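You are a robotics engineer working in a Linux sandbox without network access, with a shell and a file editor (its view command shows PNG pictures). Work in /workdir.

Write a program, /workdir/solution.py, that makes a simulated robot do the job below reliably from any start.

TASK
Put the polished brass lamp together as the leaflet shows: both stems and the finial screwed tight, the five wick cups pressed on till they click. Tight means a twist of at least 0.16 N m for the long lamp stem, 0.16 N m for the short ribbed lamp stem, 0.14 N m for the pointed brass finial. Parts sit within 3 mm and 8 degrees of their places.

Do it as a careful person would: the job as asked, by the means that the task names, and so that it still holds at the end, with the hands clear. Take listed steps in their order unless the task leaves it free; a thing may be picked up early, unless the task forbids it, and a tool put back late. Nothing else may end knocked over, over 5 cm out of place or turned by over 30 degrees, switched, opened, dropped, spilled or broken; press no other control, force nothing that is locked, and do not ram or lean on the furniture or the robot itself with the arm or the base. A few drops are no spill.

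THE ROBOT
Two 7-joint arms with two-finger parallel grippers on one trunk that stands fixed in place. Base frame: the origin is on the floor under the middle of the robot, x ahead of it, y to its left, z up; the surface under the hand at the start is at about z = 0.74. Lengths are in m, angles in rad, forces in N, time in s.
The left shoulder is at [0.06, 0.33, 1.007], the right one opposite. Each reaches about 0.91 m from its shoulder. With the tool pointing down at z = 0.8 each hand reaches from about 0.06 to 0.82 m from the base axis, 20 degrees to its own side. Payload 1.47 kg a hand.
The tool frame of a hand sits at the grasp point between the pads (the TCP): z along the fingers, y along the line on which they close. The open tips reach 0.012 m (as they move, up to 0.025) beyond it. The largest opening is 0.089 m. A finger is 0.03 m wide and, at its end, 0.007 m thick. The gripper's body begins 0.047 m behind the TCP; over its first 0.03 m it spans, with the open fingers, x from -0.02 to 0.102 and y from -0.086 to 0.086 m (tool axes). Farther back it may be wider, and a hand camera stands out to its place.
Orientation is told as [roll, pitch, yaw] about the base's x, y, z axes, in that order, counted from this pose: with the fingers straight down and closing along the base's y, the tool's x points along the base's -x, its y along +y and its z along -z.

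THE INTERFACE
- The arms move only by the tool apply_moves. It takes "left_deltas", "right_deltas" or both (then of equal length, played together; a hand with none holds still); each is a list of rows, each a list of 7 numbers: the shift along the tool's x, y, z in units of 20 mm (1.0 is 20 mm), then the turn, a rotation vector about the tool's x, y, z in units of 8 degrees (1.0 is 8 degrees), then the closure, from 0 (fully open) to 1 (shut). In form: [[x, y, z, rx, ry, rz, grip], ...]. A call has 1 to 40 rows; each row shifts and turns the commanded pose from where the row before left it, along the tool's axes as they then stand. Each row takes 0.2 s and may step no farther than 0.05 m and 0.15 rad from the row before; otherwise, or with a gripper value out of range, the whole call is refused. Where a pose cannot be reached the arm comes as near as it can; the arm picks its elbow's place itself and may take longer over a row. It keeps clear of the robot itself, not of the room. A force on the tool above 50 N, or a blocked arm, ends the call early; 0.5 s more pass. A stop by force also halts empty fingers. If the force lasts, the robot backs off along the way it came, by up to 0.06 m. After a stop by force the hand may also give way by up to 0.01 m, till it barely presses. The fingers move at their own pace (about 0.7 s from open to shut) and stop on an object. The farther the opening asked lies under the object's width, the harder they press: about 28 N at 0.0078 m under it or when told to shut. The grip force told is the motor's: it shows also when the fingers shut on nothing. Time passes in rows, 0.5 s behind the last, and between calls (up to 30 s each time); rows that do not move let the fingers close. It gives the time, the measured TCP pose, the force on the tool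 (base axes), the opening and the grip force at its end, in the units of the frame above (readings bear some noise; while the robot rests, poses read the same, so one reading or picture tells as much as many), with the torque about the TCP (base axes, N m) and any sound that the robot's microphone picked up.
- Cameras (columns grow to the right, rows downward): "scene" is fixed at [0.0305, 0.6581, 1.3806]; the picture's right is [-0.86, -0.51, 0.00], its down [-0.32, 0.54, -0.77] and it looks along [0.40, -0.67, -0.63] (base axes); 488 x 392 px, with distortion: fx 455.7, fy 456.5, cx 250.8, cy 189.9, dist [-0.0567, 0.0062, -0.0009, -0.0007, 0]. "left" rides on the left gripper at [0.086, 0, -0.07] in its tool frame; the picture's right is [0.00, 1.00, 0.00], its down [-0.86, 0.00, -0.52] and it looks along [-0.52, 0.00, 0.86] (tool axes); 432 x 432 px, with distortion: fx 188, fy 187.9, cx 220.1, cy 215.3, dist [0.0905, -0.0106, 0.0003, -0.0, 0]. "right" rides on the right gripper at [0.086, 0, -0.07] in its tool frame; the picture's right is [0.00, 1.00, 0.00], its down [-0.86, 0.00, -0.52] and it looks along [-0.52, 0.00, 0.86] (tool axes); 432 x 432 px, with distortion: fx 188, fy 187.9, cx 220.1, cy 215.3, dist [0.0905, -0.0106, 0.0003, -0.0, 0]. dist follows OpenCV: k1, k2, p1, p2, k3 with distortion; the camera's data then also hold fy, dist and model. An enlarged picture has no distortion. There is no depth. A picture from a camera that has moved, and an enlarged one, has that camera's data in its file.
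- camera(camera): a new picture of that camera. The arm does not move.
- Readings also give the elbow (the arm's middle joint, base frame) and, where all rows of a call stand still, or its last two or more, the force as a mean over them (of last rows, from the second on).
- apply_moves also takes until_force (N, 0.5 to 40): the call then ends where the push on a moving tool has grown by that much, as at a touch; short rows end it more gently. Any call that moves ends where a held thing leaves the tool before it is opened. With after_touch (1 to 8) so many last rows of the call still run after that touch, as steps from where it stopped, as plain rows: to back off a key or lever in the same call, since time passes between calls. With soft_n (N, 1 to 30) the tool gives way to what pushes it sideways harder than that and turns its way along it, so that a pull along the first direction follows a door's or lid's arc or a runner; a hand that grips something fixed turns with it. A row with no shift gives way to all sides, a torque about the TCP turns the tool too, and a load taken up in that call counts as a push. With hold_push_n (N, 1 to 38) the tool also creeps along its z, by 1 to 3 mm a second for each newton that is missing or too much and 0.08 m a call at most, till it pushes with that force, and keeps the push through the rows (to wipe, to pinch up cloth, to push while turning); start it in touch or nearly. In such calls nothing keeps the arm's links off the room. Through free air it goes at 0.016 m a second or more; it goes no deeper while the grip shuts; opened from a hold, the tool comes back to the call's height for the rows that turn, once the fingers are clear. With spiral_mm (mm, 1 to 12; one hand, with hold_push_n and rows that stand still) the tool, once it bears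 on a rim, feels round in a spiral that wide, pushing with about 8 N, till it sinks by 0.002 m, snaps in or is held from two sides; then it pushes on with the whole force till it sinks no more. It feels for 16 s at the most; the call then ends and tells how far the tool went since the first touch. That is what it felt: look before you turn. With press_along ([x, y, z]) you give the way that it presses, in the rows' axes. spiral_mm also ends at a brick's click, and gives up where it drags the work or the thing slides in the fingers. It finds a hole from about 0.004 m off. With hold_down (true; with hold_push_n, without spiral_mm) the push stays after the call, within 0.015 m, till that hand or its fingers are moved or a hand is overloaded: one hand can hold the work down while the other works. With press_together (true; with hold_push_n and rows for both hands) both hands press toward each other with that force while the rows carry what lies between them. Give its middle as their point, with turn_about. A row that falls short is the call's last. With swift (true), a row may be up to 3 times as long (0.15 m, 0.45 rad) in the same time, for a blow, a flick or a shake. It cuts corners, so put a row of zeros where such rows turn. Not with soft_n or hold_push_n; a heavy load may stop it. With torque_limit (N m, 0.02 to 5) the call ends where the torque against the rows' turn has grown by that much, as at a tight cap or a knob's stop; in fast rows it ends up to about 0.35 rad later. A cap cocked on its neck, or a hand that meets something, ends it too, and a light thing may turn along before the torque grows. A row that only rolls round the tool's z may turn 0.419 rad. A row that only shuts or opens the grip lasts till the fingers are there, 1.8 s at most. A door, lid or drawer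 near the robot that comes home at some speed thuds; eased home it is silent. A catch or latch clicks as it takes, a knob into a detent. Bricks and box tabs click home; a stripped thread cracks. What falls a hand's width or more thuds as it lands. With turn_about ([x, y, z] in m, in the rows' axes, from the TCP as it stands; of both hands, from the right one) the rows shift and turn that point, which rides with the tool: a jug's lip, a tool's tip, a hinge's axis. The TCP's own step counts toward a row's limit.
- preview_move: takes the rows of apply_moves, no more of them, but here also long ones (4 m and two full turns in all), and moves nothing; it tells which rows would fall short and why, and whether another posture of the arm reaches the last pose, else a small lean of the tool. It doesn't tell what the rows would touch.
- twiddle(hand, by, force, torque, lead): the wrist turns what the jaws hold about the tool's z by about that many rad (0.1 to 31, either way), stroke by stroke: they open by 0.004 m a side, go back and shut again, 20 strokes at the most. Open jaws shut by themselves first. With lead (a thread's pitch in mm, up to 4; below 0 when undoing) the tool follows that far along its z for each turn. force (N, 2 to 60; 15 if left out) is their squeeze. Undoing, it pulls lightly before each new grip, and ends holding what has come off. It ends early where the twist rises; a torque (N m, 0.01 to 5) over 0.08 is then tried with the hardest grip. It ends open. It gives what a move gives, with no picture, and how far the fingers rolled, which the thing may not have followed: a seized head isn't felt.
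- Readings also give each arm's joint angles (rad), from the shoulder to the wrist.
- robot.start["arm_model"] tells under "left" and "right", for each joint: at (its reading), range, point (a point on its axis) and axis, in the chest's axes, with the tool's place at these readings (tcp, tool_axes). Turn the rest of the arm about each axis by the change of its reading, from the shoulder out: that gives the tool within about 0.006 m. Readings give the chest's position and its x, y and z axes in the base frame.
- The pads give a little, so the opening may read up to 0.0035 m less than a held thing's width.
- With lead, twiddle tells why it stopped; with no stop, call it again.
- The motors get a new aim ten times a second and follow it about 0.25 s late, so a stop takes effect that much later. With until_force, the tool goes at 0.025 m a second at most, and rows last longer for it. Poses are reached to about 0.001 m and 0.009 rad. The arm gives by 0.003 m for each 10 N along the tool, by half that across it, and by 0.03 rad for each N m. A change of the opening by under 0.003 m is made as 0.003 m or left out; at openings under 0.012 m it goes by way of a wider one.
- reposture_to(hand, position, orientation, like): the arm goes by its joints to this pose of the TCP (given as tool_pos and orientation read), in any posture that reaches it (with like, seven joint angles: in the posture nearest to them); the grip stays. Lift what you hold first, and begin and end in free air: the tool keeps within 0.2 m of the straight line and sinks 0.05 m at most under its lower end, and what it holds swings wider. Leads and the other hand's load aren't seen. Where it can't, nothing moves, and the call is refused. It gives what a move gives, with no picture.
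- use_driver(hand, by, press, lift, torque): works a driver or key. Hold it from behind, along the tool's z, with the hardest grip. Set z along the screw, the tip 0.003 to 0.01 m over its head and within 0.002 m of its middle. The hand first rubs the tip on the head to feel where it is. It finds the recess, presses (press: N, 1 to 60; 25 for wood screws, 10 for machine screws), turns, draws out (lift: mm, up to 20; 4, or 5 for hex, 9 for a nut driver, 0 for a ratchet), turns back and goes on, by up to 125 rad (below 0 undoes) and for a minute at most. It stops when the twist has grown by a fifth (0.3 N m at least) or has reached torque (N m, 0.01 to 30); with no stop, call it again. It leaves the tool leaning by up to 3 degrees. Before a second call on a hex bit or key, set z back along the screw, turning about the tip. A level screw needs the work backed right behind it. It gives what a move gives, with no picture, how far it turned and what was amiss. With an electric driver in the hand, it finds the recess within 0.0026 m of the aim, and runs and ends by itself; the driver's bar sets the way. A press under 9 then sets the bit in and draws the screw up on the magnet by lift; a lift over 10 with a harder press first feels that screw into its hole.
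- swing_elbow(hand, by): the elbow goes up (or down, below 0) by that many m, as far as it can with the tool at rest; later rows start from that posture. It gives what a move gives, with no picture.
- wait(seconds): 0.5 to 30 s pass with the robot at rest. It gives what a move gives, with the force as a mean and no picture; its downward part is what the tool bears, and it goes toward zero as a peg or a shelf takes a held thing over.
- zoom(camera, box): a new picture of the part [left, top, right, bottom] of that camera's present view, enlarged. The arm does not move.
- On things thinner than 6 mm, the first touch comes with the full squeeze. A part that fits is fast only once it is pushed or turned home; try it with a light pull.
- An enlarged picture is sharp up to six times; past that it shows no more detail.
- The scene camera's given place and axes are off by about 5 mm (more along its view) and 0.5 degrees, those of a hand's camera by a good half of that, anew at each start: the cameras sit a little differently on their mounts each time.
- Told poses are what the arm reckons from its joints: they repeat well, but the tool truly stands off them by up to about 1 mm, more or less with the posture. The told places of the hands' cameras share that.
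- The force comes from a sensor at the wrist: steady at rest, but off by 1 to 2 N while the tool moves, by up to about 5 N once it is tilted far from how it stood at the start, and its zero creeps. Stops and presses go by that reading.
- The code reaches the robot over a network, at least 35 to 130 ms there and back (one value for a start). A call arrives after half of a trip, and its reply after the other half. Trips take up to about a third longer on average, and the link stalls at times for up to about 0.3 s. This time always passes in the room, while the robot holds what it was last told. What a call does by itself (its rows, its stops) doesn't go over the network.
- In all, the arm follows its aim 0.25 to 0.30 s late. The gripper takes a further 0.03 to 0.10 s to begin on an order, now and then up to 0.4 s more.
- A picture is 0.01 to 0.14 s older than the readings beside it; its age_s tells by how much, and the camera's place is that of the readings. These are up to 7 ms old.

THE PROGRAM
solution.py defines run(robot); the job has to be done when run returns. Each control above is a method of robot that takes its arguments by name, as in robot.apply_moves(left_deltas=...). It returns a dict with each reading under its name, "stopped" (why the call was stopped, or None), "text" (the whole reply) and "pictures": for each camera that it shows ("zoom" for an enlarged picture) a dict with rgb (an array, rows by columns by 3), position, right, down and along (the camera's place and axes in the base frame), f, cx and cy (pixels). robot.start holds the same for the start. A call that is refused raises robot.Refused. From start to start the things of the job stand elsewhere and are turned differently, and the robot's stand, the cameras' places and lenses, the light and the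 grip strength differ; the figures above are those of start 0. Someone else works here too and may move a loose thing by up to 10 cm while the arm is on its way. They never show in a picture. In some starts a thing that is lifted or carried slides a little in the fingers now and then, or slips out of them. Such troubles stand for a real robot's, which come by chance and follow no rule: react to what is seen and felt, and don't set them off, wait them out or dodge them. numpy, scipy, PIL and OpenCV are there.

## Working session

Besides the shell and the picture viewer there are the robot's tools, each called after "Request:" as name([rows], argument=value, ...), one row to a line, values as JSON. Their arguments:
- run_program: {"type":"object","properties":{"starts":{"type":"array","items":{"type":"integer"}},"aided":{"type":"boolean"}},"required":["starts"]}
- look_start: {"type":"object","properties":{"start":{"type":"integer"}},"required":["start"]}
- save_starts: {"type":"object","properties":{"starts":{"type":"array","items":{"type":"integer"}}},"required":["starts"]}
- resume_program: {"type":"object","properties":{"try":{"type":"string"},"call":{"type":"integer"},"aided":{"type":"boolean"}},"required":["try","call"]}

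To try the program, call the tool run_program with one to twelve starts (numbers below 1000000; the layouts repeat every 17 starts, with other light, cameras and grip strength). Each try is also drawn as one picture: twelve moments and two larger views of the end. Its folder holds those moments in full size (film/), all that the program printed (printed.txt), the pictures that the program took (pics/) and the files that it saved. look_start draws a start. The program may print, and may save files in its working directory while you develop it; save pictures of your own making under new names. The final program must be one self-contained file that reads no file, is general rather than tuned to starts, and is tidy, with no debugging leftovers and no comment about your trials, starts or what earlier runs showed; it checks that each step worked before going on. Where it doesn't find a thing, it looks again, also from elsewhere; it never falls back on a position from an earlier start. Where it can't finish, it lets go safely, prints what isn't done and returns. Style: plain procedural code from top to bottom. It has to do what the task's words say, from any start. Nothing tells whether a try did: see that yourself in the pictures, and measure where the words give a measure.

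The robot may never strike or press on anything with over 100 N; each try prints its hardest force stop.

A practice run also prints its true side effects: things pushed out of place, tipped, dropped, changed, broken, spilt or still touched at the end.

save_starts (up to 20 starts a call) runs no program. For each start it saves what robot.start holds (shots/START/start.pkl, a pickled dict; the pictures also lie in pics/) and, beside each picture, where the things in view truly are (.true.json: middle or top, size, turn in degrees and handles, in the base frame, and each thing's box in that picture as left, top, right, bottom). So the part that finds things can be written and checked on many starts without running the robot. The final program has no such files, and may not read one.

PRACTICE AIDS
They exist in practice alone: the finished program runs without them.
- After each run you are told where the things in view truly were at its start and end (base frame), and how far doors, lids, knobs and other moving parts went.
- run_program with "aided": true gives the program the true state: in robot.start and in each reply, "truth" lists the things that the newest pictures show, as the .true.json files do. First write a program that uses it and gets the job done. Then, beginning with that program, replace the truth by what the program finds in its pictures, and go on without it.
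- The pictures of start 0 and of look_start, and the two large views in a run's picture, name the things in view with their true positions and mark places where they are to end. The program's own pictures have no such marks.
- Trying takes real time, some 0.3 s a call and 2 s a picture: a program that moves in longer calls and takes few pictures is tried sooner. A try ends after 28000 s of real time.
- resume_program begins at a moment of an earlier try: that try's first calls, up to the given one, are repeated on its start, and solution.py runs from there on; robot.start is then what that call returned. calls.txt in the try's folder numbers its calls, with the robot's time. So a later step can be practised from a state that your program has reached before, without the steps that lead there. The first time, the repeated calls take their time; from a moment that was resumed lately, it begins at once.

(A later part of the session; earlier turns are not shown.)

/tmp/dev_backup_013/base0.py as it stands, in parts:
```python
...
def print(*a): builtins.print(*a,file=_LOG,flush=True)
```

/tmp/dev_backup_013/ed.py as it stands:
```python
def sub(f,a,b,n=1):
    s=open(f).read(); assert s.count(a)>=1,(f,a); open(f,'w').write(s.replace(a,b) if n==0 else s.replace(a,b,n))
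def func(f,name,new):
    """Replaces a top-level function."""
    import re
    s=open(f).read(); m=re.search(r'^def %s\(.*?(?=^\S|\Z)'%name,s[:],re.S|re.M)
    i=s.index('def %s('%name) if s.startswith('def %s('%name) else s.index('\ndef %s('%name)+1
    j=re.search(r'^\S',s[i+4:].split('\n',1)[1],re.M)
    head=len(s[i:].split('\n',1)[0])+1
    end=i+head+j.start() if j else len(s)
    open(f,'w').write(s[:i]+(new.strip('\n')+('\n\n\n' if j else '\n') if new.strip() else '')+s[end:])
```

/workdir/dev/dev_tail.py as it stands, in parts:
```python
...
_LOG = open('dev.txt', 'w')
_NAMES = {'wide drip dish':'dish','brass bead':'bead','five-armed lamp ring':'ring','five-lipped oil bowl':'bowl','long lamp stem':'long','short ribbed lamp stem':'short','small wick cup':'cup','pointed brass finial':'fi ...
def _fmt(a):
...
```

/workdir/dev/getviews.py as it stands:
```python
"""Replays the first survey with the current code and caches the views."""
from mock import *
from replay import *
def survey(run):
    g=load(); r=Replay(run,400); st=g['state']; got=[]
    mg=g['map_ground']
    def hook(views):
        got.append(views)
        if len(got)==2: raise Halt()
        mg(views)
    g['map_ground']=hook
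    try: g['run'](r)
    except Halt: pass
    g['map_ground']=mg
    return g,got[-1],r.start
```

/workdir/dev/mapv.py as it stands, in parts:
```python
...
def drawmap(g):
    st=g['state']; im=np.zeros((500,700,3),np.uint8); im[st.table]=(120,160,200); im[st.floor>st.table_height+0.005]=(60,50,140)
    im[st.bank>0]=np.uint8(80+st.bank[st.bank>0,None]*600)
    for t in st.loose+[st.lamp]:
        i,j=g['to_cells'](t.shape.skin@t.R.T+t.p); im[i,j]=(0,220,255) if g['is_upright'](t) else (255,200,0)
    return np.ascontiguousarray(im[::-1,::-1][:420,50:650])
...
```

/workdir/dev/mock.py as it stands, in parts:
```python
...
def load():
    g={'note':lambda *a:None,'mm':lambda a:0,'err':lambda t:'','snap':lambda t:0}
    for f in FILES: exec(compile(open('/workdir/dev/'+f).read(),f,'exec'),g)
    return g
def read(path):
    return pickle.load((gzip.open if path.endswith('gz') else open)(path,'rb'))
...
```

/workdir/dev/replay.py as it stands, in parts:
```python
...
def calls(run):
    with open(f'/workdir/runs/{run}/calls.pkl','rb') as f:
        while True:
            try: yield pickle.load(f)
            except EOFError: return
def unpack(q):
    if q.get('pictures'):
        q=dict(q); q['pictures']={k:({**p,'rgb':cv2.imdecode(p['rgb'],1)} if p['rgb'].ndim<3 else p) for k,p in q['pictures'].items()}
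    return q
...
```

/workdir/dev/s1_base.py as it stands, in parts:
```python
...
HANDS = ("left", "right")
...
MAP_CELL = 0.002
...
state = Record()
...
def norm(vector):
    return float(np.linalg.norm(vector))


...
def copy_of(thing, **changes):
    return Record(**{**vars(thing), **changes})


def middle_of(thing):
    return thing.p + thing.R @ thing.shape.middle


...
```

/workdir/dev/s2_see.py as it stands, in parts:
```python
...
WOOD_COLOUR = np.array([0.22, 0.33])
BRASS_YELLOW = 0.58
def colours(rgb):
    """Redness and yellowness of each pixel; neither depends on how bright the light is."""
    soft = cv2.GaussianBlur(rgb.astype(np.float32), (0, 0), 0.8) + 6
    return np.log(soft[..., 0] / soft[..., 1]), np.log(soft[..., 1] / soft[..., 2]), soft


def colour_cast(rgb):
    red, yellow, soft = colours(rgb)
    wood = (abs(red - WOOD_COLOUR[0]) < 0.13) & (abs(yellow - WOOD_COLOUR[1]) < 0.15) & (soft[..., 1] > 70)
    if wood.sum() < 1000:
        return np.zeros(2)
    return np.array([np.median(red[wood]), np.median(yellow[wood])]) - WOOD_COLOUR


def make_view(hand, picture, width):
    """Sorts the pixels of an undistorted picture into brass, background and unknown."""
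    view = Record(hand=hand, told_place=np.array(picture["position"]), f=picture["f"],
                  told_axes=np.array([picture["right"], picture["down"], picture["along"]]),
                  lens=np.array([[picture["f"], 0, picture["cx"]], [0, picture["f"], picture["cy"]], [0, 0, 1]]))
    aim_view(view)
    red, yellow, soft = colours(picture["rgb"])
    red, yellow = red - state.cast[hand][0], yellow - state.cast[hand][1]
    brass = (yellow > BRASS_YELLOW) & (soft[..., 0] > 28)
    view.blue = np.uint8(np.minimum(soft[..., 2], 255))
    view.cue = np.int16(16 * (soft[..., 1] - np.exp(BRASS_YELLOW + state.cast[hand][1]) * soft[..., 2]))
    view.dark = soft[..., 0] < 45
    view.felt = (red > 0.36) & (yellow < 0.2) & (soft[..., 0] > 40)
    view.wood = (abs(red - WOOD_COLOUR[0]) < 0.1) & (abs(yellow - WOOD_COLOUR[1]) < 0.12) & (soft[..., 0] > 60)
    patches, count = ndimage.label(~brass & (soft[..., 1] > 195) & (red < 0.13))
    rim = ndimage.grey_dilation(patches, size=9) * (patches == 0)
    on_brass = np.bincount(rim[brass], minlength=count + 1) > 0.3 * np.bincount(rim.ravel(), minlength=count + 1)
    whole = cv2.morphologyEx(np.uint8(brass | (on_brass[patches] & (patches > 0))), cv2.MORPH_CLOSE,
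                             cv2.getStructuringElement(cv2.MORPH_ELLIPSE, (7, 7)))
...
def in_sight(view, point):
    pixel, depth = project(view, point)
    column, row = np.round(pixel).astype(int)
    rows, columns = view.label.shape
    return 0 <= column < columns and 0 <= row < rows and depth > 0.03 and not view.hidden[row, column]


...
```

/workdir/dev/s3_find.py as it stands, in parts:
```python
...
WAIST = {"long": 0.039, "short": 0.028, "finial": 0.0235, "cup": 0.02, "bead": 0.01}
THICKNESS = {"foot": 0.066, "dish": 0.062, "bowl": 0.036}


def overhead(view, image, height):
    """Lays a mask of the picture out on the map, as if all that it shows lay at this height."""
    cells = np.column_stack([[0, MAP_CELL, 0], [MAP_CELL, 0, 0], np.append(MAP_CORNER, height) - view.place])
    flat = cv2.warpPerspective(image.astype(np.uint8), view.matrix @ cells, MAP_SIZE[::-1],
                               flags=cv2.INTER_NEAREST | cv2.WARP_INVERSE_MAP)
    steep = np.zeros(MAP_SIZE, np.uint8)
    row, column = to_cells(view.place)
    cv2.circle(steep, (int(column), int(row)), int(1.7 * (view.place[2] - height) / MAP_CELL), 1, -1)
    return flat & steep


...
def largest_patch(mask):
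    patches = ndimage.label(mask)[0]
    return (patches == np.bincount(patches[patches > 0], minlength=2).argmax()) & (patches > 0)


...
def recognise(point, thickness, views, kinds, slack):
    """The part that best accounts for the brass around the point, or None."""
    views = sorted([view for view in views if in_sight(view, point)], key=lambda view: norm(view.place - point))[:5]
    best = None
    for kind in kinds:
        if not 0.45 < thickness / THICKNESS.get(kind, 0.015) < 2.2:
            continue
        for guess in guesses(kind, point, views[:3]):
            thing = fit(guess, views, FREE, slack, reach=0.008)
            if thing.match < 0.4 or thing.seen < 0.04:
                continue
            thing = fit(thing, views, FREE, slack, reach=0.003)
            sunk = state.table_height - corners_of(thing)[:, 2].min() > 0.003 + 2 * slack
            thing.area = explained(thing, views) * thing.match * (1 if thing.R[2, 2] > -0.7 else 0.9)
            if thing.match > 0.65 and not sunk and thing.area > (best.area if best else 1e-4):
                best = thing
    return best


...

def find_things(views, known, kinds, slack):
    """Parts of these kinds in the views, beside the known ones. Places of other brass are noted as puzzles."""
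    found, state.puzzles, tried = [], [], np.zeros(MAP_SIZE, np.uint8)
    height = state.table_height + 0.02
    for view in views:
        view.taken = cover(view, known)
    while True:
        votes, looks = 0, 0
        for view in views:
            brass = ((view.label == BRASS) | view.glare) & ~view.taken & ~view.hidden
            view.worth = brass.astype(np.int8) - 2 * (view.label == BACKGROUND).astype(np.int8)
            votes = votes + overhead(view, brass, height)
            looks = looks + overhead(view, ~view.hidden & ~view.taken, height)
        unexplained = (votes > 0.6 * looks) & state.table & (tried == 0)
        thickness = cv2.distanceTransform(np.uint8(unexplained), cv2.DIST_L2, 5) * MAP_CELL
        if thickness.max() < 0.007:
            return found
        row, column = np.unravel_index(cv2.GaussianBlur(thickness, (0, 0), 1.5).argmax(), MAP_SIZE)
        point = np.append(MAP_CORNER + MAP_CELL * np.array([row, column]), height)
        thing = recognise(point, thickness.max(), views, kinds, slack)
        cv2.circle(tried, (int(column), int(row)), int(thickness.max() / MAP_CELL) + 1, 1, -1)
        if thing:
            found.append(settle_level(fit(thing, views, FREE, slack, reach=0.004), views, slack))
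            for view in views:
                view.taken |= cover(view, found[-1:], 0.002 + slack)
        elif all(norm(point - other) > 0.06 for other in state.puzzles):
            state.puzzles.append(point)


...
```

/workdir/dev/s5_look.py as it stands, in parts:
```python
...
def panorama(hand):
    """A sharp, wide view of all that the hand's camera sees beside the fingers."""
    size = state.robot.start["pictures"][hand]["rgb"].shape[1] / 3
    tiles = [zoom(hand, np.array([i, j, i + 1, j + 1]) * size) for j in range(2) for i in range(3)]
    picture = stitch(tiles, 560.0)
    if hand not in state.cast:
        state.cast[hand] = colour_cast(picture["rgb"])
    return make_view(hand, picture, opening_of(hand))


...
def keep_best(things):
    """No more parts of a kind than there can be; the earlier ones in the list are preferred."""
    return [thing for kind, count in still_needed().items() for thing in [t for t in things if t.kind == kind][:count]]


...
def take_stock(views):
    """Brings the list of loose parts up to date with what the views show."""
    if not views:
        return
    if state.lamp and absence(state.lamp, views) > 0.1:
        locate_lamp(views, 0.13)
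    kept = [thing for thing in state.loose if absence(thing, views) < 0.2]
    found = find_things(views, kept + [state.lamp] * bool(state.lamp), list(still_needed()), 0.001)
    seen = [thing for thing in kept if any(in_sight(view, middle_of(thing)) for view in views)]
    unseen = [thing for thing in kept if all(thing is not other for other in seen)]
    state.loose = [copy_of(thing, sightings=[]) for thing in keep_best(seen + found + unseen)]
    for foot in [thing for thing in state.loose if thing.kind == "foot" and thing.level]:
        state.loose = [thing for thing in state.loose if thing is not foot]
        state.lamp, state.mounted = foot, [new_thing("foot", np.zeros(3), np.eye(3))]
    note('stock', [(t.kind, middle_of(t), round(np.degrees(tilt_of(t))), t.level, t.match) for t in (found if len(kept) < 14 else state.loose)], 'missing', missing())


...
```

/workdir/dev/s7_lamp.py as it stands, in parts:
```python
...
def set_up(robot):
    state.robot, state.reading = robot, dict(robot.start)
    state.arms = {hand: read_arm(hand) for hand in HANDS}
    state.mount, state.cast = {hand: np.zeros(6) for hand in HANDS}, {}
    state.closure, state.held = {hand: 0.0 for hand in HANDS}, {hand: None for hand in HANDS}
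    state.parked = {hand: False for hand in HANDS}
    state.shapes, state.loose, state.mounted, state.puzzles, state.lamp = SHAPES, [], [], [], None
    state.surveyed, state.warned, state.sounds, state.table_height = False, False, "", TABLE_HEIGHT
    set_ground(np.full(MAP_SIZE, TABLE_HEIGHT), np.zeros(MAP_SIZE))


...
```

```bash
cd /workdir/dev; cat replay.py; cat mock.py | head -60; cat mapv.py pic.py; for s in 38 39 30; do head -8 ../runs/015_start$s/dev.txt | cut -c1-300; done
```

```text
"""Replays a run's logged calls against its own solution.py up to call N; returns the program's globals."""
import pickle,sys,os
import numpy as np,cv2
class Halt(BaseException): pass
def calls(run):
    with open(f'/workdir/runs/{run}/calls.pkl','rb') as f:
        while True:
            try: yield pickle.load(f)
            except EOFError: return
def unpack(q):
    if q.get('pictures'):
        q=dict(q); q['pictures']={k:({**p,'rgb':cv2.imdecode(p['rgb'],1)} if p['rgb'].ndim<3 else p) for k,p in q['pictures'].items()}
    return q
class Replay:
    class Refused(Exception): pass
    def __init__(s,run,upto): s.it=calls(run); s.start=next(s.it)[2]; s.n=0; s.upto=upto
    def __getattr__(s,name):
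        def f(**kw):
            if s.n>=s.upto: raise Halt()
            s.n+=1
            try: nm,k,q=next(s.it)
            except StopIteration: raise Halt()
            assert nm==name,(s.n,nm,name)
            return unpack(q)
        return f
def replay(run,upto):
    src=open(f'/workdir/runs/{run}/solution.py').read().split('# ---- development shim')[0]
    g={'note':lambda *a:None,'mm':lambda a:0,'err':lambda t:''}; exec(compile(src,'sol','exec'),g)
    try: g['run'](Replay(run,upto))
    except Halt: pass
    except g['Retry'] as e: print('Retry',e)
    return g
def snapshot(state):
    from types import SimpleNamespace as R
    d={k:v for k,v in vars(state).items() if k not in('robot','shapes','ground','wide_ground')}
    strip=lambda t: t and R(**{**vars(t),'sightings':[],'shape':None if t.shape is state.shapes[t.kind] else t.shape})
    d['loose']=[strip(t) for t in state.loose]; d['mounted']=[strip(t) for t in state.mounted]; d['lamp']=strip(state.lamp)
    d['held']={h:strip(t) for h,t in state.held.items()}
    d['reading']={k:v for k,v in state.reading.items() if k!='pictures'}
    d['floor']=state.floor.astype(np.float32); d['bank']=state.bank.astype(np.float32)
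    return d
def restore(g,d):
    import copy
    state=g['state']; vars(state).update(copy.deepcopy(d)); state.shapes=g['SHAPES']
    for t in state.loose+state.mounted+[state.lamp]+list(state.held.values()):
        if t and t.shape is None: t.shape=g['SHAPES'][t.kind]
    b=np.minimum(0.004+1.8*np.cumsum(state.bank>0,0)*0.002,0.28)*(state.bank>0)
    g['set_ground'](state.floor.astype(float),b)
if __name__=='__main__':
    for n in sys.argv[2:]:
        g=replay(sys.argv[1],int(n)); pickle.dump(snapshot(g['state']),open(f'/tmp/snap_{n}.pkl','wb'))
"""Runs the planner on a kinematic stand-in for the robot, from a snapshot."""
import sys,time,gzip,pickle,glob
import numpy as np
from replay import restore
FILES=['s1_base.py','s2_see.py','s3_find.py','s4_move.py','s5_look.py','s6_work.py','s7_lamp.py']
np.set_printoptions(precision=2,suppress=True,linewidth=200)
def load():
    g={'note':lambda *a:None,'mm':lambda a:0,'err':lambda t:'','snap':lambda t:0}
    for f in FILES: exec(compile(open('/workdir/dev/'+f).read(),f,'exec'),g)
    return g
def read(path):
    return pickle.load((gzip.open if path.endswith('gz') else open)(path,'rb'))
class Mock:
    class Refused(Exception): pass
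    def __init__(s,g,log):
        s.g=g; s.st=g['state']; s.log=log; s.width=0.03; s.t=0
        s.q={h:np.array(s.st.reading[h+'_joint angles']) for h in g['HANDS']}
        s.cmd={h:g['posture'](h,s.q[h])[:2] for h in g['HANDS']}; s.w={h:s.st.reading[h+'_grip_width'] for h in g['HANDS']}
        s.st.reading.update(s.reply())
    def short(s,m):
        if s.t>getattr(s,'ts',-99)+60: s.log(m); s.ts=s.t
    def reply(s,stopped=None):
        r={'stopped':stopped,'text':'','clock':s.t}
        for h in s.q:
            p,R=s.g['posture'](h,s.q[h])[:2]; M=R@s.g['FINGERS_DOWN'].T
            r[h+'_tool_pos']=p; r[h+'_orientation']=[np.arctan2(M[2,1],M[2,2]),-np.arcsin(M[2,0]),np.arctan2(M[1,0],M[0,0])]
            r[h+'_joint angles']=s.q[h]; r[h+'_grip_width']=s.w[h]; r[h+'_wrist_force']=[0,0,0]; r[h+'_ft_torque']=[0,0,0]
        return r
    def apply_moves(s,**k):
        g=s.g
        for h in s.q:
            for row in k.get(h+'_deltas',[]):
                p,R=s.cmd[h]; row=np.array(row); s.t+=0.2
                assert np.linalg.norm(row[:3])*0.02<=0.0501 and np.linalg.norm(row[3:6])*np.radians(8)<=(0.15 if abs(row[[3,4]]).max()>1e-9 else 0.419),row
                for f in (0.5,1):
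                    pose=(p+R@row[:3]*0.02*f,R@g['rot'](row[3:6]*np.radians(8)*f))
                    q=s.q[h]
                    for _ in range(8):
                        P,Q,pts,ax=g['posture'](h,q); e=np.concatenate([pose[0]-P,g['rotvec'](pose[1]@Q.T)])
                        if np.linalg.norm(e)<1e-5: break
                        J=np.vstack([np.cross(ax,P-pts).T,ax.T]); q=q+J.T@np.linalg.solve(J@J.T+1e-6*np.eye(6),e)
                    lim=s.st.arms[h].range
                    if np.linalg.norm(e)>1e-3 or (q<lim[:,0]).any() or (q>lim[:,1]).any(): s.short(f'!SHORT {h} {q}')
                    s.q[h]=q
                s.cmd[h]=pose; s.w[h]=s.width if row[6]>0.99 else 0.089*(1-row[6])
        s.t+=0.7
        return s.reply()
    def preview_move(s,**k): return {}
    def reposture_to(s,hand,position,orientation,like):
        g=s.g; q=np.array(like,float); pose=(np.array(position),g['rot']([0,0,orientation[2]])@g['FINGERS_DOWN'])
        for _ in range(30):
            P,Q,pts,ax=g['posture'](hand,q); e=np.concatenate([pose[0]-P,g['rotvec'](pose[1]@Q.T)])
            J=np.vstack([np.cross(ax,P-pts).T,ax.T]); q=q+0.5*np.linalg.pinv(J)@e
        s.q[hand]=q; s.cmd[hand]=pose; s.t+=3; s.log('~'+hand[0]+(str(q) if abs(q-like).max()>0.3 else ''))
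        return s.reply()
def setup(path,log=print):
    g=load(); restore(g,read(path)); st=g['state']; st.robot=m=Mock(g,log)
    st.loose=[t for t in st.loose]
    g['look_closely']=lambda hand,thing:thing
    g['look_at_load']=lambda hand,*a:st.held[hand]
from mock import *
import sys,glob,cv2
def drawmap(g):
    st=g['state']; im=np.zeros((500,700,3),np.uint8); im[st.table]=(120,160,200); im[st.floor>st.table_height+0.005]=(60,50,140)
    im[st.bank>0]=np.uint8(80+st.bank[st.bank>0,None]*600)
    for t in st.loose+[st.lamp]:
        i,j=g['to_cells'](t.shape.skin@t.R.T+t.p); im[i,j]=(0,220,255) if g['is_upright'](t) else (255,200,0)
    return np.ascontiguousarray(im[::-1,::-1][:420,50:650])
if __name__=='__main__':
    ims=[]
    for run in sys.argv[1:]:
        tag='lay_out'
        if ':' in run: run,tag=run.split(':')
        im=drawmap(setup(sorted(glob.glob(f'/workdir/runs/{run}/snap_*{tag}.gz'))[0 if tag=='lay_out' else -1])); cv2.putText(im,run,(5,410),0,0.6,(255,255,255),1); ims.append(im)
    n=3 if len(ims)>4 else 2; ims+=[np.zeros_like(ims[0])]*(-len(ims)%n)
    out=np.vstack([np.hstack(ims[i:i+n]) for i in range(0,len(ims),n)]); cv2.imwrite('/tmp/m.png',cv2.resize(out,None,fx=0.75,fy=0.75,interpolation=cv2.INTER_AREA) if n==3 else out)
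import sys
from replay import *
run=sys.argv[1]; want=[int(a) for a in sys.argv[2:]]; ims=[]
for i,(n,k,q) in enumerate(calls(run)):
    if i in want and q.get('pictures'):
        for p in unpack(q)['pictures'].values():
            im=cv2.resize(np.ascontiguousarray(p['rgb'][...,::-1]),(330,330),interpolation=cv2.INTER_AREA); cv2.putText(im,str(i),(3,15),0,0.5,(255,255,255),1); ims.append(im)
    if i>=max(want): break
nc=min(4,len(ims)); ims+=[np.zeros_like(ims[0])]*(-len(ims)%nc)
cv2.imwrite('/tmp/m.png',np.vstack([np.hstack(ims[i:i+nc]) for i in range(0,len(ims),nc)]))
10/6 reposture right 0 [-0.581 -0.543 0.014 2.25 0.009 1.44 -0.572]
44/59 reposture left 0 [-0.534 -0.543 -0.021 2.25 -0.009 1.44 -0.552]
75/108 calib 62 0.212 [0.4 0.9 5.6 -2.1 2.9 -2.5 1.1 0.3 1 -2.6 6.3 0.1 -0.1]
146/167 calib 132 0.179 [0.4 0.2 5.7 -3.1 2.8 -2.9 1.1 0.7 0.5 -2.2 5.9 0.4 0.1]
146/167 calib 133 0.176 [0.4 0.1 5.7 -3.3 2.7 -2.9 1.1 0.7 0.5 -2.2 6 0.3 0.2]
146/167 stock ((dish, [0.668 0.249 0.762], 0, True, 0.957), (bead, [0.481 -0.036 0.762], 0, True, 0.974), (bead, [0.716 -0.148 0.75], 0, True, 0.796), (long, [0.693 -0.067 0.767], 91, False, 0.915), (ring, [0.454 0.195 0.764], 0, True, 0.889), (short, [0.472 -0.109 0.766], 93, False, 0.896), (cup, [
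161/171 reposture left 0 [-0.541 -0.543 -0.016 2.24 -0.009 1.44 -0.55]
161/171 PICK left long [0.693 -0.067 0.767] t 1.6 s 1.25 1 d 0.004 0
43/58 reposture left 0 [-0.581 -0.546 0.016 2.25 0.007 1.44 -0.572]
74/107 calib 52 0.155 [2.7 1.8 -0.3 4.1 0.6 -5.8 0.7 -1.6 -2.6 -1.4 1.2 1.3 -0.4]
148/166 calib 140 0.163 [2.7 2 -0.5 4 0.5 -5.8 1 -1.4 -2.9 -1.3 0.1 1.1 -0.2]
148/166 calib 142 0.164 [2.7 2 -0.5 4 0.6 -5.8 1 -1.4 -2.9 -1.4 0 1 -0.2]
148/166 stock ((dish, [0.584 0.247 0.762], 0, True, 0.962), (bead, [0.355 0.127 0.762], 0, True, 0.971), (bead, [0.338 -0.031 0.762], 0, True, 0.98), (long, [0.475 0.142 0.767], 91, False, 0.944), (ring, [0.354 0.245 0.763], 0, True, 0.89), (short, [0.638 -0.08 0.753], 93, False, 0.871), (cup, [0.29
158/169 PICK right long [0.475 0.142 0.767] t 1.59 s 1.33 1 d 0.01 0
173/176 close [0.3 1 0] ax 0.002 m 0.932 0.246 abs 0 ERR[0.4 0.8 -0.4] t91/91
182/183 gripped 29.6  [-0.4 0.2 -0.1] [-0.6 0 0.6]
44/58 reposture left 0 [-0.586 -0.543 0.017 2.24 0.012 1.44 -0.574]
77/107 calib 39 0.368 [-2.3 -1.4 -3.4 -4 -2.6 -1 4.6 -0.4 -4.3 2.2 -2.4 -0 -1.1]
130/139 reposture right 0 [-0.588 -0.543 0.017 2.25 0.012 1.44 -0.578]
152/167 calib 116 0.347 [-1.9 -2.1 -3.8 -5.3 -3.6 -1.1 3.7 -0.6 -4.3 1.5 0.4 -0.2 -1]
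152/167 calib 116 0.33 [-1.9 -2.2 -3.8 -5.5 -3.8 -1.1 3.6 -0.6 -4.3 1.6 0.6 -0.2 -1]
152/167 stock ((bead, [0.264 -0.435 0.758], 2, False, 0.836), (cup, [0.379 -0.447 0.752], 0, True, 0.781)) missing (cup)
152/167 RETRY not all parts were found: cup
188/216 stock () missing (cup)
```

```bash
cd /workdir/dev; cat > c1.py <<'E'
import sys
from replay import *
from mock import load
g=load()
ims=[]
for run in sys.argv[1:]:
    tiles={'left':[],'right':[]}
    for i,(n,k,q) in enumerate(calls(run)):
        if i>110: break
        if n=='zoom': tiles[k['camera']].append(unpack(q)['pictures']['zoom'])
    row=[]
    for h in tiles:
        out=[]
        for j in range(0,30,6):
            if len(tiles[h])<j+6: break
            pic=g['stitch'](tiles[h][j:j+6],560.0)
            out.append(g['colour_cast'](pic['rgb']).round(2).tolist())
            if j in (0,12): row.append(cv2.resize(pic['rgb'][...,::-1],(392,270),interpolation=cv2.INTER_AREA))
        print(run,h,out)
    ims.append(np.hstack(row))
cv2.imwrite('/tmp/m.png',np.vstack(ims))
E
python3 c1.py 015_start38 015_start39 015_start30 015_start40
```

```text
015_start38 left [[-0.09, -0.1], [-0.03, -0.06], [0.03, 0.08], [0.02, 0.07], [0.02, 0.04]]
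015_start38 right [[-0.01, -0.05], [-0.02, -0.07], [0.0, -0.01], [-0.01, -0.02], [0.01, 0.01]]
015_start39 left [[0.02, -0.04], [0.02, -0.05], [0.02, -0.03], [0.04, -0.03], [0.0, -0.08]]
015_start39 right [[-0.0, -0.01], [-0.01, -0.02], [0.0, 0.01], [0.0, 0.01], [0.01, 0.03]]
015_start30 left [[0.03, 0.03], [0.02, 0.03], [0.03, 0.03], [0.02, 0.03], [0.02, 0.0]]
015_start30 right [[-0.02, -0.04], [-0.01, 0.0], [-0.01, 0.01], [-0.02, -0.02], [-0.0, 0.02]]
015_start40 left [[0.03, 0.04], [0.01, -0.01], [0.03, 0.04], [0.02, 0.0], [0.02, 0.0]]
015_start40 right [[-0.12, -0.1], [-0.11, -0.08], [-0.11, -0.07], [-0.11, -0.08], [-0.11, -0.08]]
```

View /tmp/m.png

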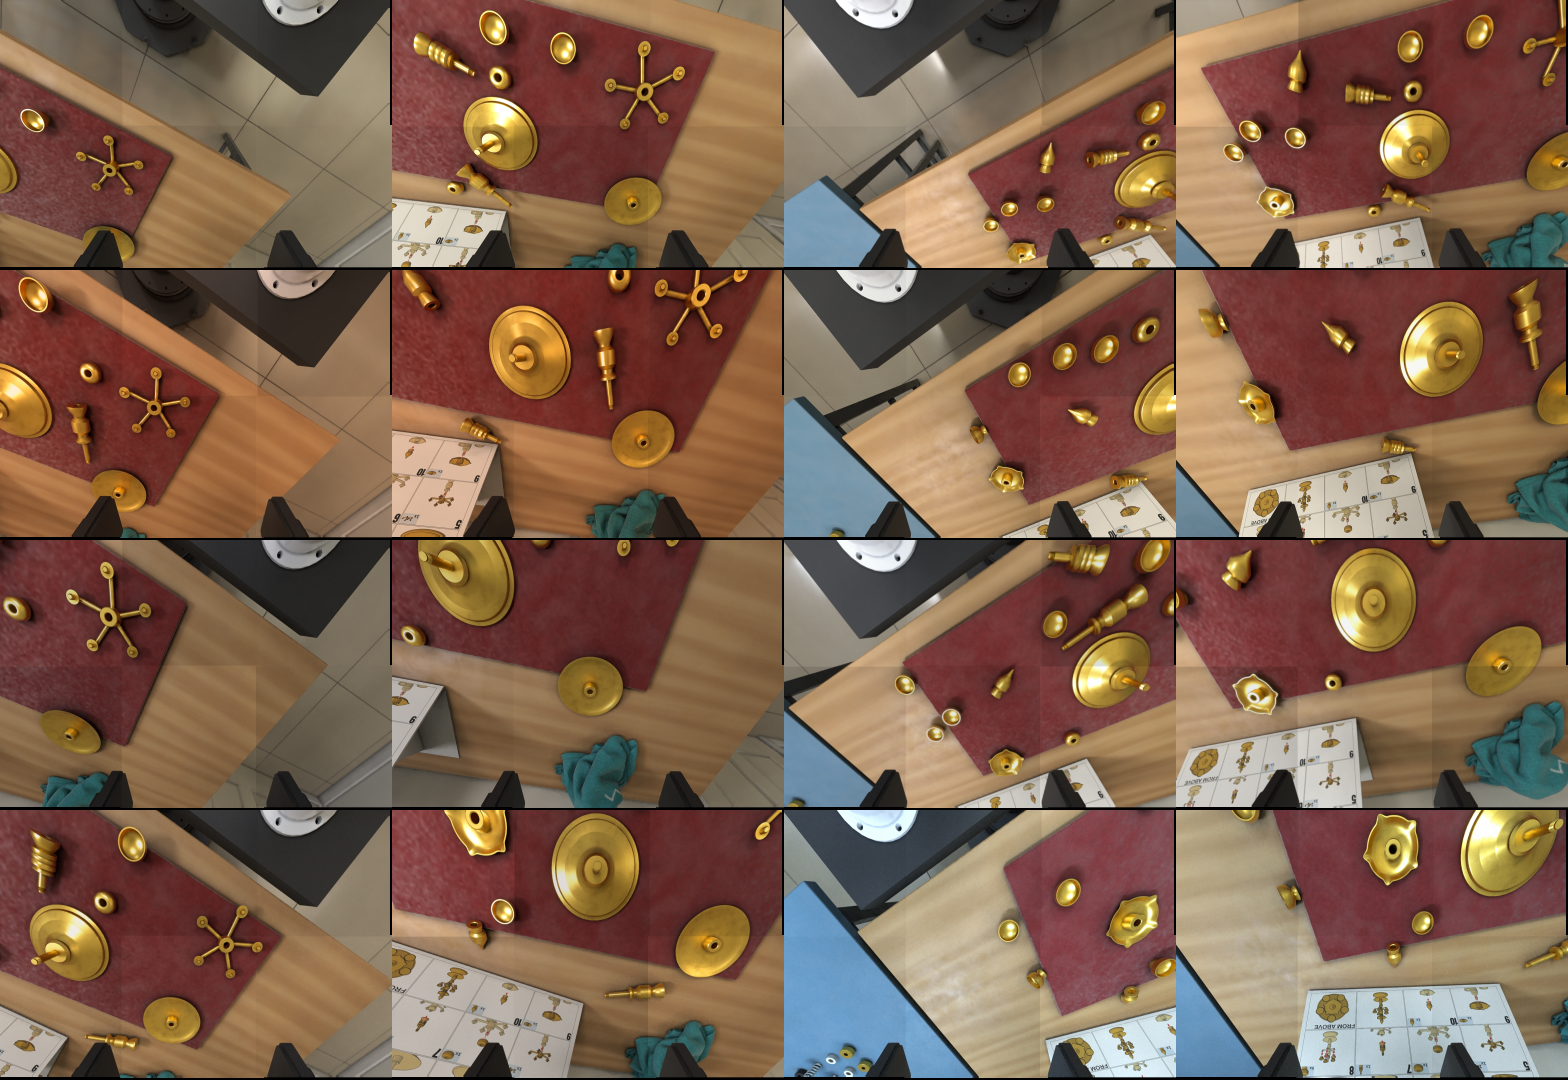

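```bash
cd /workdir/dev; cat > e40.py <<'E'
from ed import *
func('s2_see.py','colour_cast','''def colour_cast(rgb):
    """How far the table right beside the felt board is off the colour of wood; None if too little of it shows."""
    red, yellow, soft = colours(rgb)
    felt = largest_patch((red - yellow > 0.35) & (soft[..., 0] > 40))
    if felt.sum() < 10000:
        return None
    board = cv2.fillConvexPoly(np.zeros(felt.shape, np.uint8), cv2.convexHull(cv2.findNonZero(np.uint8(felt))), 1)
    distance = cv2.distanceTransform(1 - board, cv2.DIST_L2, 5)
    wood = (distance > 8) & (distance < 36) & (soft[..., 1] > 50) & (red - yellow < 0.2)
    return np.array([np.median(red[wood]), np.median(yellow[wood])]) - WOOD_COLOUR if wood.sum() > 3000 else None
''')
E
python3 e40.py; cat > c2.py <<'E'
import sys,glob,os
from replay import *
from mock import load
g=load()
for run in sorted(os.path.basename(p) for p in glob.glob('/workdir/runs/01[2-5]_*')):
    tiles={'left':[],'right':[]}
    for i,(n,k,q) in enumerate(calls(run)):
        if i>110: break
        if n=='zoom': tiles[k['camera']].append(unpack(q)['pictures']['zoom'])
    for h in tiles:
        out=[]
        for j in range(0,30,6):
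            if len(tiles[h])<j+6: break
            pic=g['stitch'](tiles[h][j:j+6],560.0)
            c=g['colour_cast'](pic['rgb'])
            out.append('   None    ' if c is None else '%5.2f %5.2f'%tuple(c))
        print(run[-7:],h[0],' | '.join(out))
E
python3 c2.py
```

```text
start17 l  0.01  0.02 |  0.00 -0.00 |  0.00  0.02 | -0.00  0.00 |  0.00 -0.01
start17 r  0.01 -0.01 |  0.01 -0.00 |  0.01 -0.03 |  0.00 -0.04
start18 l  0.00  0.04 | -0.00  0.02 | -0.00  0.04 | -0.01  0.02 | -0.01  0.00
start18 r  0.01  0.01 |  0.02  0.01 |  0.02 -0.00 |  0.02  0.01 |  0.03  0.03
start19 l -0.01  0.03 | -0.01  0.02 |  0.00  0.04 | -0.01  0.03 | -0.02 -0.01
start19 r  0.05  0.03 |  0.04  0.04 |  0.05  0.04 |  0.05  0.03 |  0.05  0.04
start20 l  0.00  0.03 | -0.00  0.02 |  0.01  0.04 | -0.01  0.01 | -0.02 -0.01
start20 r -0.02 -0.01 | -0.02 -0.01 | -0.02 -0.02 | -0.02 -0.01 | -0.01  0.00
start21 l  0.01  0.03 | -0.01  0.00 |  0.01  0.04 |  0.01  0.04 | -0.00 -0.00
start21 r 
start21 l  0.01  0.02 | -0.01  0.00 |  0.01  0.04 |  0.01  0.04 | -0.00 -0.00
start21 r -0.02  0.02 | -0.01  0.02 | -0.02 -0.01 | -0.03 -0.00 | -0.01  0.02
start22 l  0.02  0.00 |  0.01 -0.01 |  0.02  0.02 |  0.01 -0.01 |  0.01 -0.02
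start22 r  0.01 -0.00 |  0.01 -0.00 |  0.01  0.00 |  0.01 -0.01 |  0.02  0.01
start23 l  0.00  0.07 | -0.01  0.04 | -0.00  0.06 | -0.01  0.05 | -0.02  0.02
start23 r  0.01  0.01 |  0.01  0.01 |  0.01  0.02 |  0.01  0.01 |  0.02  0.03
start24 l  0.03 -0.01 |  0.02 -0.02 |  0.04  0.01 |  0.02 -0.01 |  0.01 -0.04
start24 r -0.00 -0.03 | -0.01 -0.03 | -0.01 -0.06 | -0.02 -0.05 | -0.00 -0.02
start25 l  0.03  0.02 |  0.03  0.01 |  0.03  0.02 |  0.02  0.00 |  0.02 -0.02
start25 r  0.03 -0.01 |  0.02 -0.00 |  0.03 -0.00 |  0.03 -0.01 |  0.04  0.01
start26 l -0.03 -0.01 | -0.04 -0.02 | -0.03  0.00 | -0.04 -0.01 | -0.05 -0.05
start26 r -0.04 -0.04 | -0.04 -0.04 | -0.05 -0.05 | -0.04 -0.03 | -0.03 -0.02
start27 l  0.03  0.00 |  0.03 -0.00 |  0.04  0.03 |  0.03  0.00 |  0.02 -0.01
start27 r  0.02 -0.01 |  0.01 -0.01 |  0.00 -0.03 |  0.01 -0.01 |  0.03  0.01
start28 l  0.03  0.03 |  0.03 -0.00 |  0.03  0.03 |  0.02  0.00 |  0.01  0.00
start28 r  0.01 -0.02 |  0.01 -0.02 |  0.01 -0.03 |  0.02  0.00 |  0.03  0.02
start29 l -0.00 -0.03 | -0.01 -0.04 | -0.00 -0.02 | -0.02 -0.04 | -0.03 -0.07
start29 r  0.06  0.01 |  0.05  0.02 |  0.05  0.00 |  0.05  0.01 |  0.06  0.03
start30 l  0.02  0.01 |  0.01 -0.00 |  0.01  0.02 |  0.00  0.00 | -0.00 -0.05
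start30 r -0.02 -0.01 | -0.02 -0.01 | -0.02 -0.02 | -0.01 -0.01 | -0.00  0.02
start31 l  0.00  0.02 | -0.00  0.02 |  0.01  0.04 | -0.00  0.03 | -0.00  0.01
start31 r -0.00  0.01 | -0.01  0.01 | -0.01  0.02 | -0.01  0.01 |  0.00  0.02
start32 l  0.05  0.04 |  0.04  0.02 |  0.05  0.07 |  0.03  0.03 |  0.03  0.01
start32 r -0.02 -0.02 | -0.01 -0.02 | -0.03 -0.04 | -0.01 -0.02 | -0.01  0.00
start33 l  0.01  0.01 |  0.00 -0.00 |  0.02  0.03 |  0.01 -0.00 |  0.01 -0.01
start33 r -0.03 -0.05 | -0.03 -0.04 | -0.04 -0.09 | -0.03 -0.05 | -0.02 -0.03
start38 l  0.01  0.05 | -0.00  0.02 |  0.02  0.06 |  0.01  0.06 |  0.00  0.01
start38 r  0.01  0.04 |  0.01  0.04 |  0.01  0.00 |  0.00  0.01 |  0.02  0.04
start39 l  0.16  0.13 |  0.16  0.12 |  0.17  0.15 |  0.15  0.12 |  0.14  0.10
start39 r  0.02  0.06 |  0.02  0.06 |  0.02  0.06 |  0.01  0.04 |  0.03  0.07
start40 l  0.03  0.02 |  0.01 -0.01 |  0.02  0.02 |  0.02  0.00 | -0.01 -0.03
start40 r -0.11 -0.09 | -0.11 -0.09 | -0.11 -0.11 | -0.11 -0.09 | -0.11 -0.06
start42 l  0.03  0.03 |  0.03  0.03 |  0.03  0.04 |  0.02  0.02 |  0.01 -0.00
start42 r  0.01  0.01 |  0.00  0.02 |  0.01  0.02 |  0.01  0.02 |  0.01  0.03
start44 l  0.01 -0.04 |  0.01 -0.04 |  0.02 -0.01 |  0.01 -0.04 |  0.01 -0.06
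start44 r  0.03  0.04 |  0.02  0.04 |  0.01  0.02 |  0.02  0.04 |  0.03  0.06
start45 l  0.01  0.01 |  0.01 -0.02 |  0.01  0.00 | -0.00 -0.02 | -0.00 -0.02
start45 r -0.02 -0.06 | -0.02 -0.06 | -0.02 -0.07 | -0.01 -0.04 | -0.00 -0.01
```

```bash
cd /workdir/dev; cat > e41.py <<'E'
from ed import *
sub('s5_look.py','''    if hand not in state.cast:
        state.cast[hand] = colour_cast(picture["rgb"])
''','''    cast = None if state.surveyed else colour_cast(picture["rgb"])
    if cast is not None:
        state.casts[hand].append(cast)
''')
sub('s2_see.py','''    red, yellow = red - state.cast[hand][0], yellow - state.cast[hand][1]
''','''    cast = np.median(state.casts[hand] or [(0, 0)], axis=0)
    red, yellow = red - cast[0], yellow - cast[1]
''')
sub('s2_see.py','np.exp(BRASS_YELLOW + state.cast[hand][1])','np.exp(BRASS_YELLOW + cast[1])')
sub('s7_lamp.py','state.mount, state.cast = {hand: np.zeros(6) for hand in HANDS}, {}','state.mount, state.casts = {hand: np.zeros(6) for hand in HANDS}, {hand: [] for hand in HANDS}')
E
python3 e41.py; cut -c1-400 ../runs/015_start30/dev.txt | tail -14; python3 - <<'E'
from mock import *
import glob
d=read(sorted(glob.glob('/workdir/runs/015_start30/snap_*'))[0])
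for t in d['loose']: print(t.kind,(t.p+t.R@[0,0,0.01]).round(3),round(float(np.degrees(np.arccos(t.R[2,2])))),t.level,round(t.match,2))
print(d['puzzles'])
E
```

```text
152/167 calib 116 0.347 [-1.9 -2.1 -3.8 -5.3 -3.6 -1.1 3.7 -0.6 -4.3 1.5 0.4 -0.2 -1]
152/167 calib 116 0.33 [-1.9 -2.2 -3.8 -5.5 -3.8 -1.1 3.6 -0.6 -4.3 1.6 0.6 -0.2 -1]
152/167 stock ((bead, [0.264 -0.435 0.758], 2, False, 0.836), (cup, [0.379 -0.447 0.752], 0, True, 0.781)) missing (cup)
152/167 RETRY not all parts were found: cup
188/216 stock () missing (cup)
197/220 reposture left 0 [-0.585 -0.541 0.014 2.24 0.009 1.44 -0.578]
230/269 stock ((bead, [0.263 -0.436 0.757], 37, False, 0.75)) missing (cup)
230/269 RETRY not all parts were found: cup
265/318 stock ((bead, [0.263 -0.436 0.758], 43, False, 0.794)) missing (cup)
273/322 reposture right 0 [-0.585 -0.545 0.019 2.25 0.007 1.44 -0.572]
306/371 stock () missing (cup)
306/371 RETRY not all parts were found: cup
313/375 reposture left 0 [-0.583 -0.546 0.016 2.25 0.007 1.44 -0.571]
313/375 END real 740 s cpu 50 s (363564)
dish [0.56 0.13 0.76] 11 False 0.96
bead [0.36 0.01 0.76] 0 True 0.97
bead [ 0.53 -0.19  0.76] 0 True 0.97
long [ 0.33 -0.05  0.77] 91 False 0.91
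ring [0.3  0.15 0.76] 0 True 0.84
short [ 0.25 -0.09  0.77] 93 False 0.91
cup [ 0.28 -0.02  0.76] 0 True 0.92
cup [ 0.3  -0.16  0.76] 0 True 0.93
cup [ 0.36 -0.39  0.76] 0 True 0.92
cup [ 0.38 -0.45  0.75] 0 True 0.78
bowl [ 0.53 -0.34  0.76] 0 True 0.8
finial [ 0.36 -0.29  0.76] 91 False 0.86
[]
```

```bash
cd /workdir/dev; cat > c3.py <<'E'
from getviews import *
import sys
run=sys.argv[1]; pt=np.array(eval(sys.argv[2]))
g,views,start=survey(run); st=g['state']
for t in start['truth']:
    if np.linalg.norm(np.array(t['centre'])[:2]-pt[:2])<0.02: print(t)
g['map_ground'](views)
vs=sorted([v for v in views if g['in_sight'](v,pt)],key=lambda v:np.linalg.norm(v.place-pt))[:5]
for v in views:
    v.taken=np.zeros(v.label.shape,bool); v.worth=(((v.label==1)|v.glare)&~v.hidden).astype(np.int8)-2*(v.label==0).astype(np.int8)
print(len(vs),[v.place.round(2) for v in vs],st.floor[g['to_cells'](pt)])
ims=[]
res=[]
for kind in ('cup','bead'):
    for guess in g['guesses'](kind,pt,vs[:3]):
        t=g['fit'](guess,vs,g['FREE'],0.001,reach=0.008); m0=t.match
        t=g['fit'](t,vs,g['FREE'],0.001,reach=0.003)
        print(kind,round(g['tilt_of'](guess),2),'->',g['middle_of'](t).round(4),round(g['tilt_of'](t),2),round(m0,2),round(t.match,2),round(t.seen,3),round(g['explained'](t,vs)*1e4,1),round(g['corners_of'](t)[:,2].min(),4))
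        res.append(t)
for v in vs:
    px=g['project'](v,pt)[0].astype(int); s=60
    lab=np.array([[60,60,60],[0,200,255],[255,0,255]],np.uint8)[v.label]
    b=np.dstack([v.blue]*3); 
    im=np.vstack([cv2.resize(cv2.getRectSubPix(x,(2*s,2*s),tuple(map(float,px))),(300,300),interpolation=0) for x in (lab,b)]); ims.append(im)
cv2.imwrite('/tmp/m.png',np.hstack(ims))
E
python3 c3.py 015_start30 "[0.264,-0.435,0.76]"
```

```text
{'name': 'small wick cup', 'centre': [0.264, -0.435, 0.753], 'size': [0.036, 0.034, 0.026], 'yaw': -66.0, 'tilt': 0, 'foot_top_z': [0.74, 0.766]}
3 [array([ 0.24, -0.26,  1.11]), array([ 0.56, -0.14,  1.11]), array([0.5 , 0.43, 1.09])] 0.73903905571119
cup 0.0 -> [ 0.26 -0.44  0.75] 0.09 0.79 0.79 0.291 12.1 0.7347
cup 1.15 -> [ 0.26 -0.44  0.75] 0.85 0.51 0.47 0.18 12.2 0.7309
cup 1.15 -> [ 0.26 -0.44  0.75] 1.05 0.53 0.53 0.178 10.2 0.7386
cup 1.15 -> [ 0.26 -0.44  0.76] 1.1 0.51 0.45 0.15 8.7 0.7413
cup 1.15 -> [ 0.26 -0.44  0.75] 0.81 0.49 0.51 0.196 12.2 0.73
cup 1.15 -> [ 0.26 -0.44  0.76] 1.1 0.48 0.47 0.159 8.8 0.7412
cup 1.15 -> [ 0.26 -0.44  0.76] 1.09 0.44 0.47 0.156 8.7 0.741
cup 3.14 -> [ 0.27 -0.44  0.76] 2.56 0.44 0.45 0.16 8.6 0.7364
bead 0.0 -> [ 0.26 -0.43  0.76] 0.06 0.86 0.82 0.201 23.4 0.7489
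bead 1.57 -> [ 0.26 -0.43  0.76] 0.3 0.62 0.59 0.154 22.4 0.7467
bead 1.57 -> [ 0.26 -0.44  0.76] 3.01 0.57 0.66 0.17 21.5 0.748
bead 1.57 -> [ 0.26 -0.43  0.76] 0.07 0.81 0.81 0.201 23.4 0.7489
```

View /tmp/m.png

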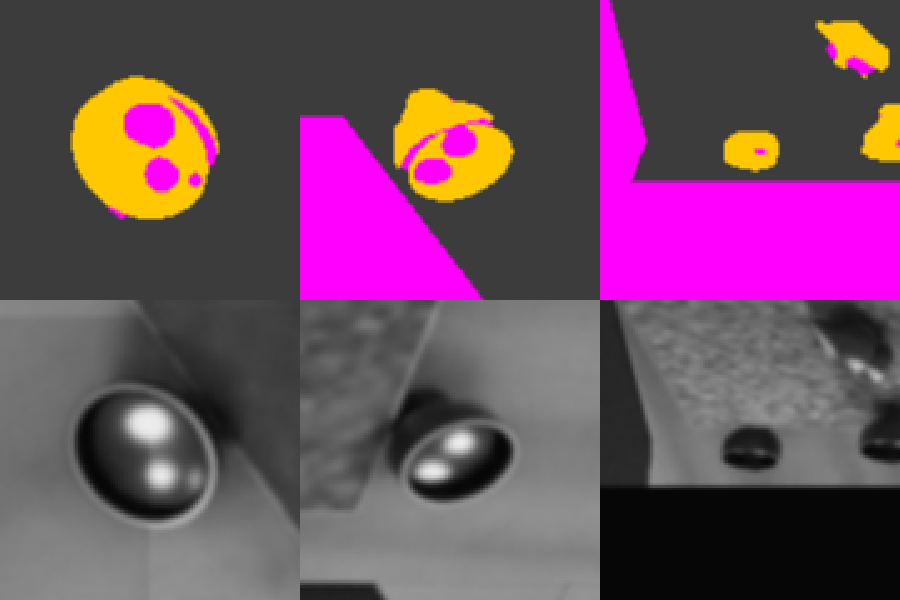

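```bash
cd /workdir/dev; cat > e42.py <<'E'
from ed import *
sub('s3_find.py','''    views = sorted([view for view in views if in_sight(view, point)], key=lambda view: norm(view.place - point))[:5]
''','''    views = [view for view in views if in_sight(view, point)
             and norm((view.place - point)[:2]) < FLATTEST_SIGHT * (view.place - point)[2]]
    views = sorted(views, key=lambda view: norm(view.place - point))[:5]
''')
sub('s3_find.py','int(1.7 * (view.place[2] - height) / MAP_CELL)','int(FLATTEST_SIGHT * (view.place[2] - height) / MAP_CELL)')
sub('s3_find.py','''THICKNESS = {"foot": 0.066, "dish": 0.062, "bowl": 0.036}
''','''THICKNESS = {"foot": 0.066, "dish": 0.062, "bowl": 0.036}
# A camera is trusted up to this many times its height away.
FLATTEST_SIGHT = 1.7
''')
sub('s3_find.py','''    best = None
    for kind in kinds:
''','''    best = None
    for kind in kinds if views else []:
''')
sub('s5_look.py','''    state.loose = [copy_of(thing, sightings=[]) for thing in keep_best(seen + found + unseen)]
''','''    best = keep_best(seen + found + unseen)
    state.puzzles += [middle_of(thing) for thing in found if all(thing is not other for other in best)]
    state.loose = [copy_of(thing, sightings=[]) for thing in best]
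''')
E
python3 e42.py; cat > c4.py <<'E'
"""first survey replay up to the first stock; compares with the truth, draws the maps."""
from getviews import *
from mapv import drawmap
import sys,cv2
N={'wide drip dish':'dish','brass bead':'bead','five-armed lamp ring':'ring','five-lipped oil bowl':'bowl','long lamp stem':'long','short ribbed lamp stem':'short','small wick cup':'cup','pointed brass finial':'finial','brass lamp foot':'foot'}
ims=[]
for run in sys.argv[1:]:
    g,views,start=survey(run); st=g['state']
    g['map_ground'](views)
    things=sorted(g['find_things'](views,[],list(g['COUNTS']),0.001),key=lambda t:-t.match)
    bad=[]
    for t in things:
        m=g['middle_of'](t); ts=[x for x in start['truth'] if N.get(x['name'])==t.kind]
        e=min([np.linalg.norm(m-x['centre']) for x in ts]+[9])
        if e>0.005: bad.append((t.kind,m.round(3),round(e,3),round(t.match,2)))
    st.loose=things[1:]; st.lamp=things[0]
    print(run,len(things),'bad',bad,'puzzles',st.puzzles,flush=True)
    im=drawmap(g); cv2.putText(im,run,(5,410),0,0.6,(255,255,255),1); ims.append(im)
n=3; ims+=[np.zeros_like(ims[0])]*(-len(ims)%n)
cv2.imwrite('/tmp/m.png',cv2.resize(np.vstack([np.hstack(ims[i:i+n]) for i in range(0,len(ims),n)]),None,fx=0.7,fy=0.7,interpolation=cv2.INTER_AREA))
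E
time python3 c4.py 015_start30 015_start38 015_start39 015_start40 015_start33 015_start45
```

```text
015_start30 14 bad [('ring', array([0.3 , 0.15, 0.76]), np.float64(0.006), np.float64(0.85)), ('bead', array([ 0.26, -0.43,  0.76]), np.float64(0.363), np.float64(0.78))] puzzles []
015_start38 14 bad [('ring', array([0.45, 0.2 , 0.76]), np.float64(0.005), np.float64(0.83))] puzzles []
015_start39 14 bad [('ring', array([0.35, 0.24, 0.76]), np.float64(0.005), np.float64(0.86))] puzzles []
015_start40 14 bad [('ring', array([0.29, 0.35, 0.76]), np.float64(0.006), np.float64(0.87))] puzzles []
015_start33 14 bad [] puzzles []
015_start45 14 bad [('ring', array([0.3 , 0.34, 0.76]), np.float64(0.006), np.float64(0.87))] puzzles []
real	2m42.794s
user	2m52.858s
sys	0m1.449s
```

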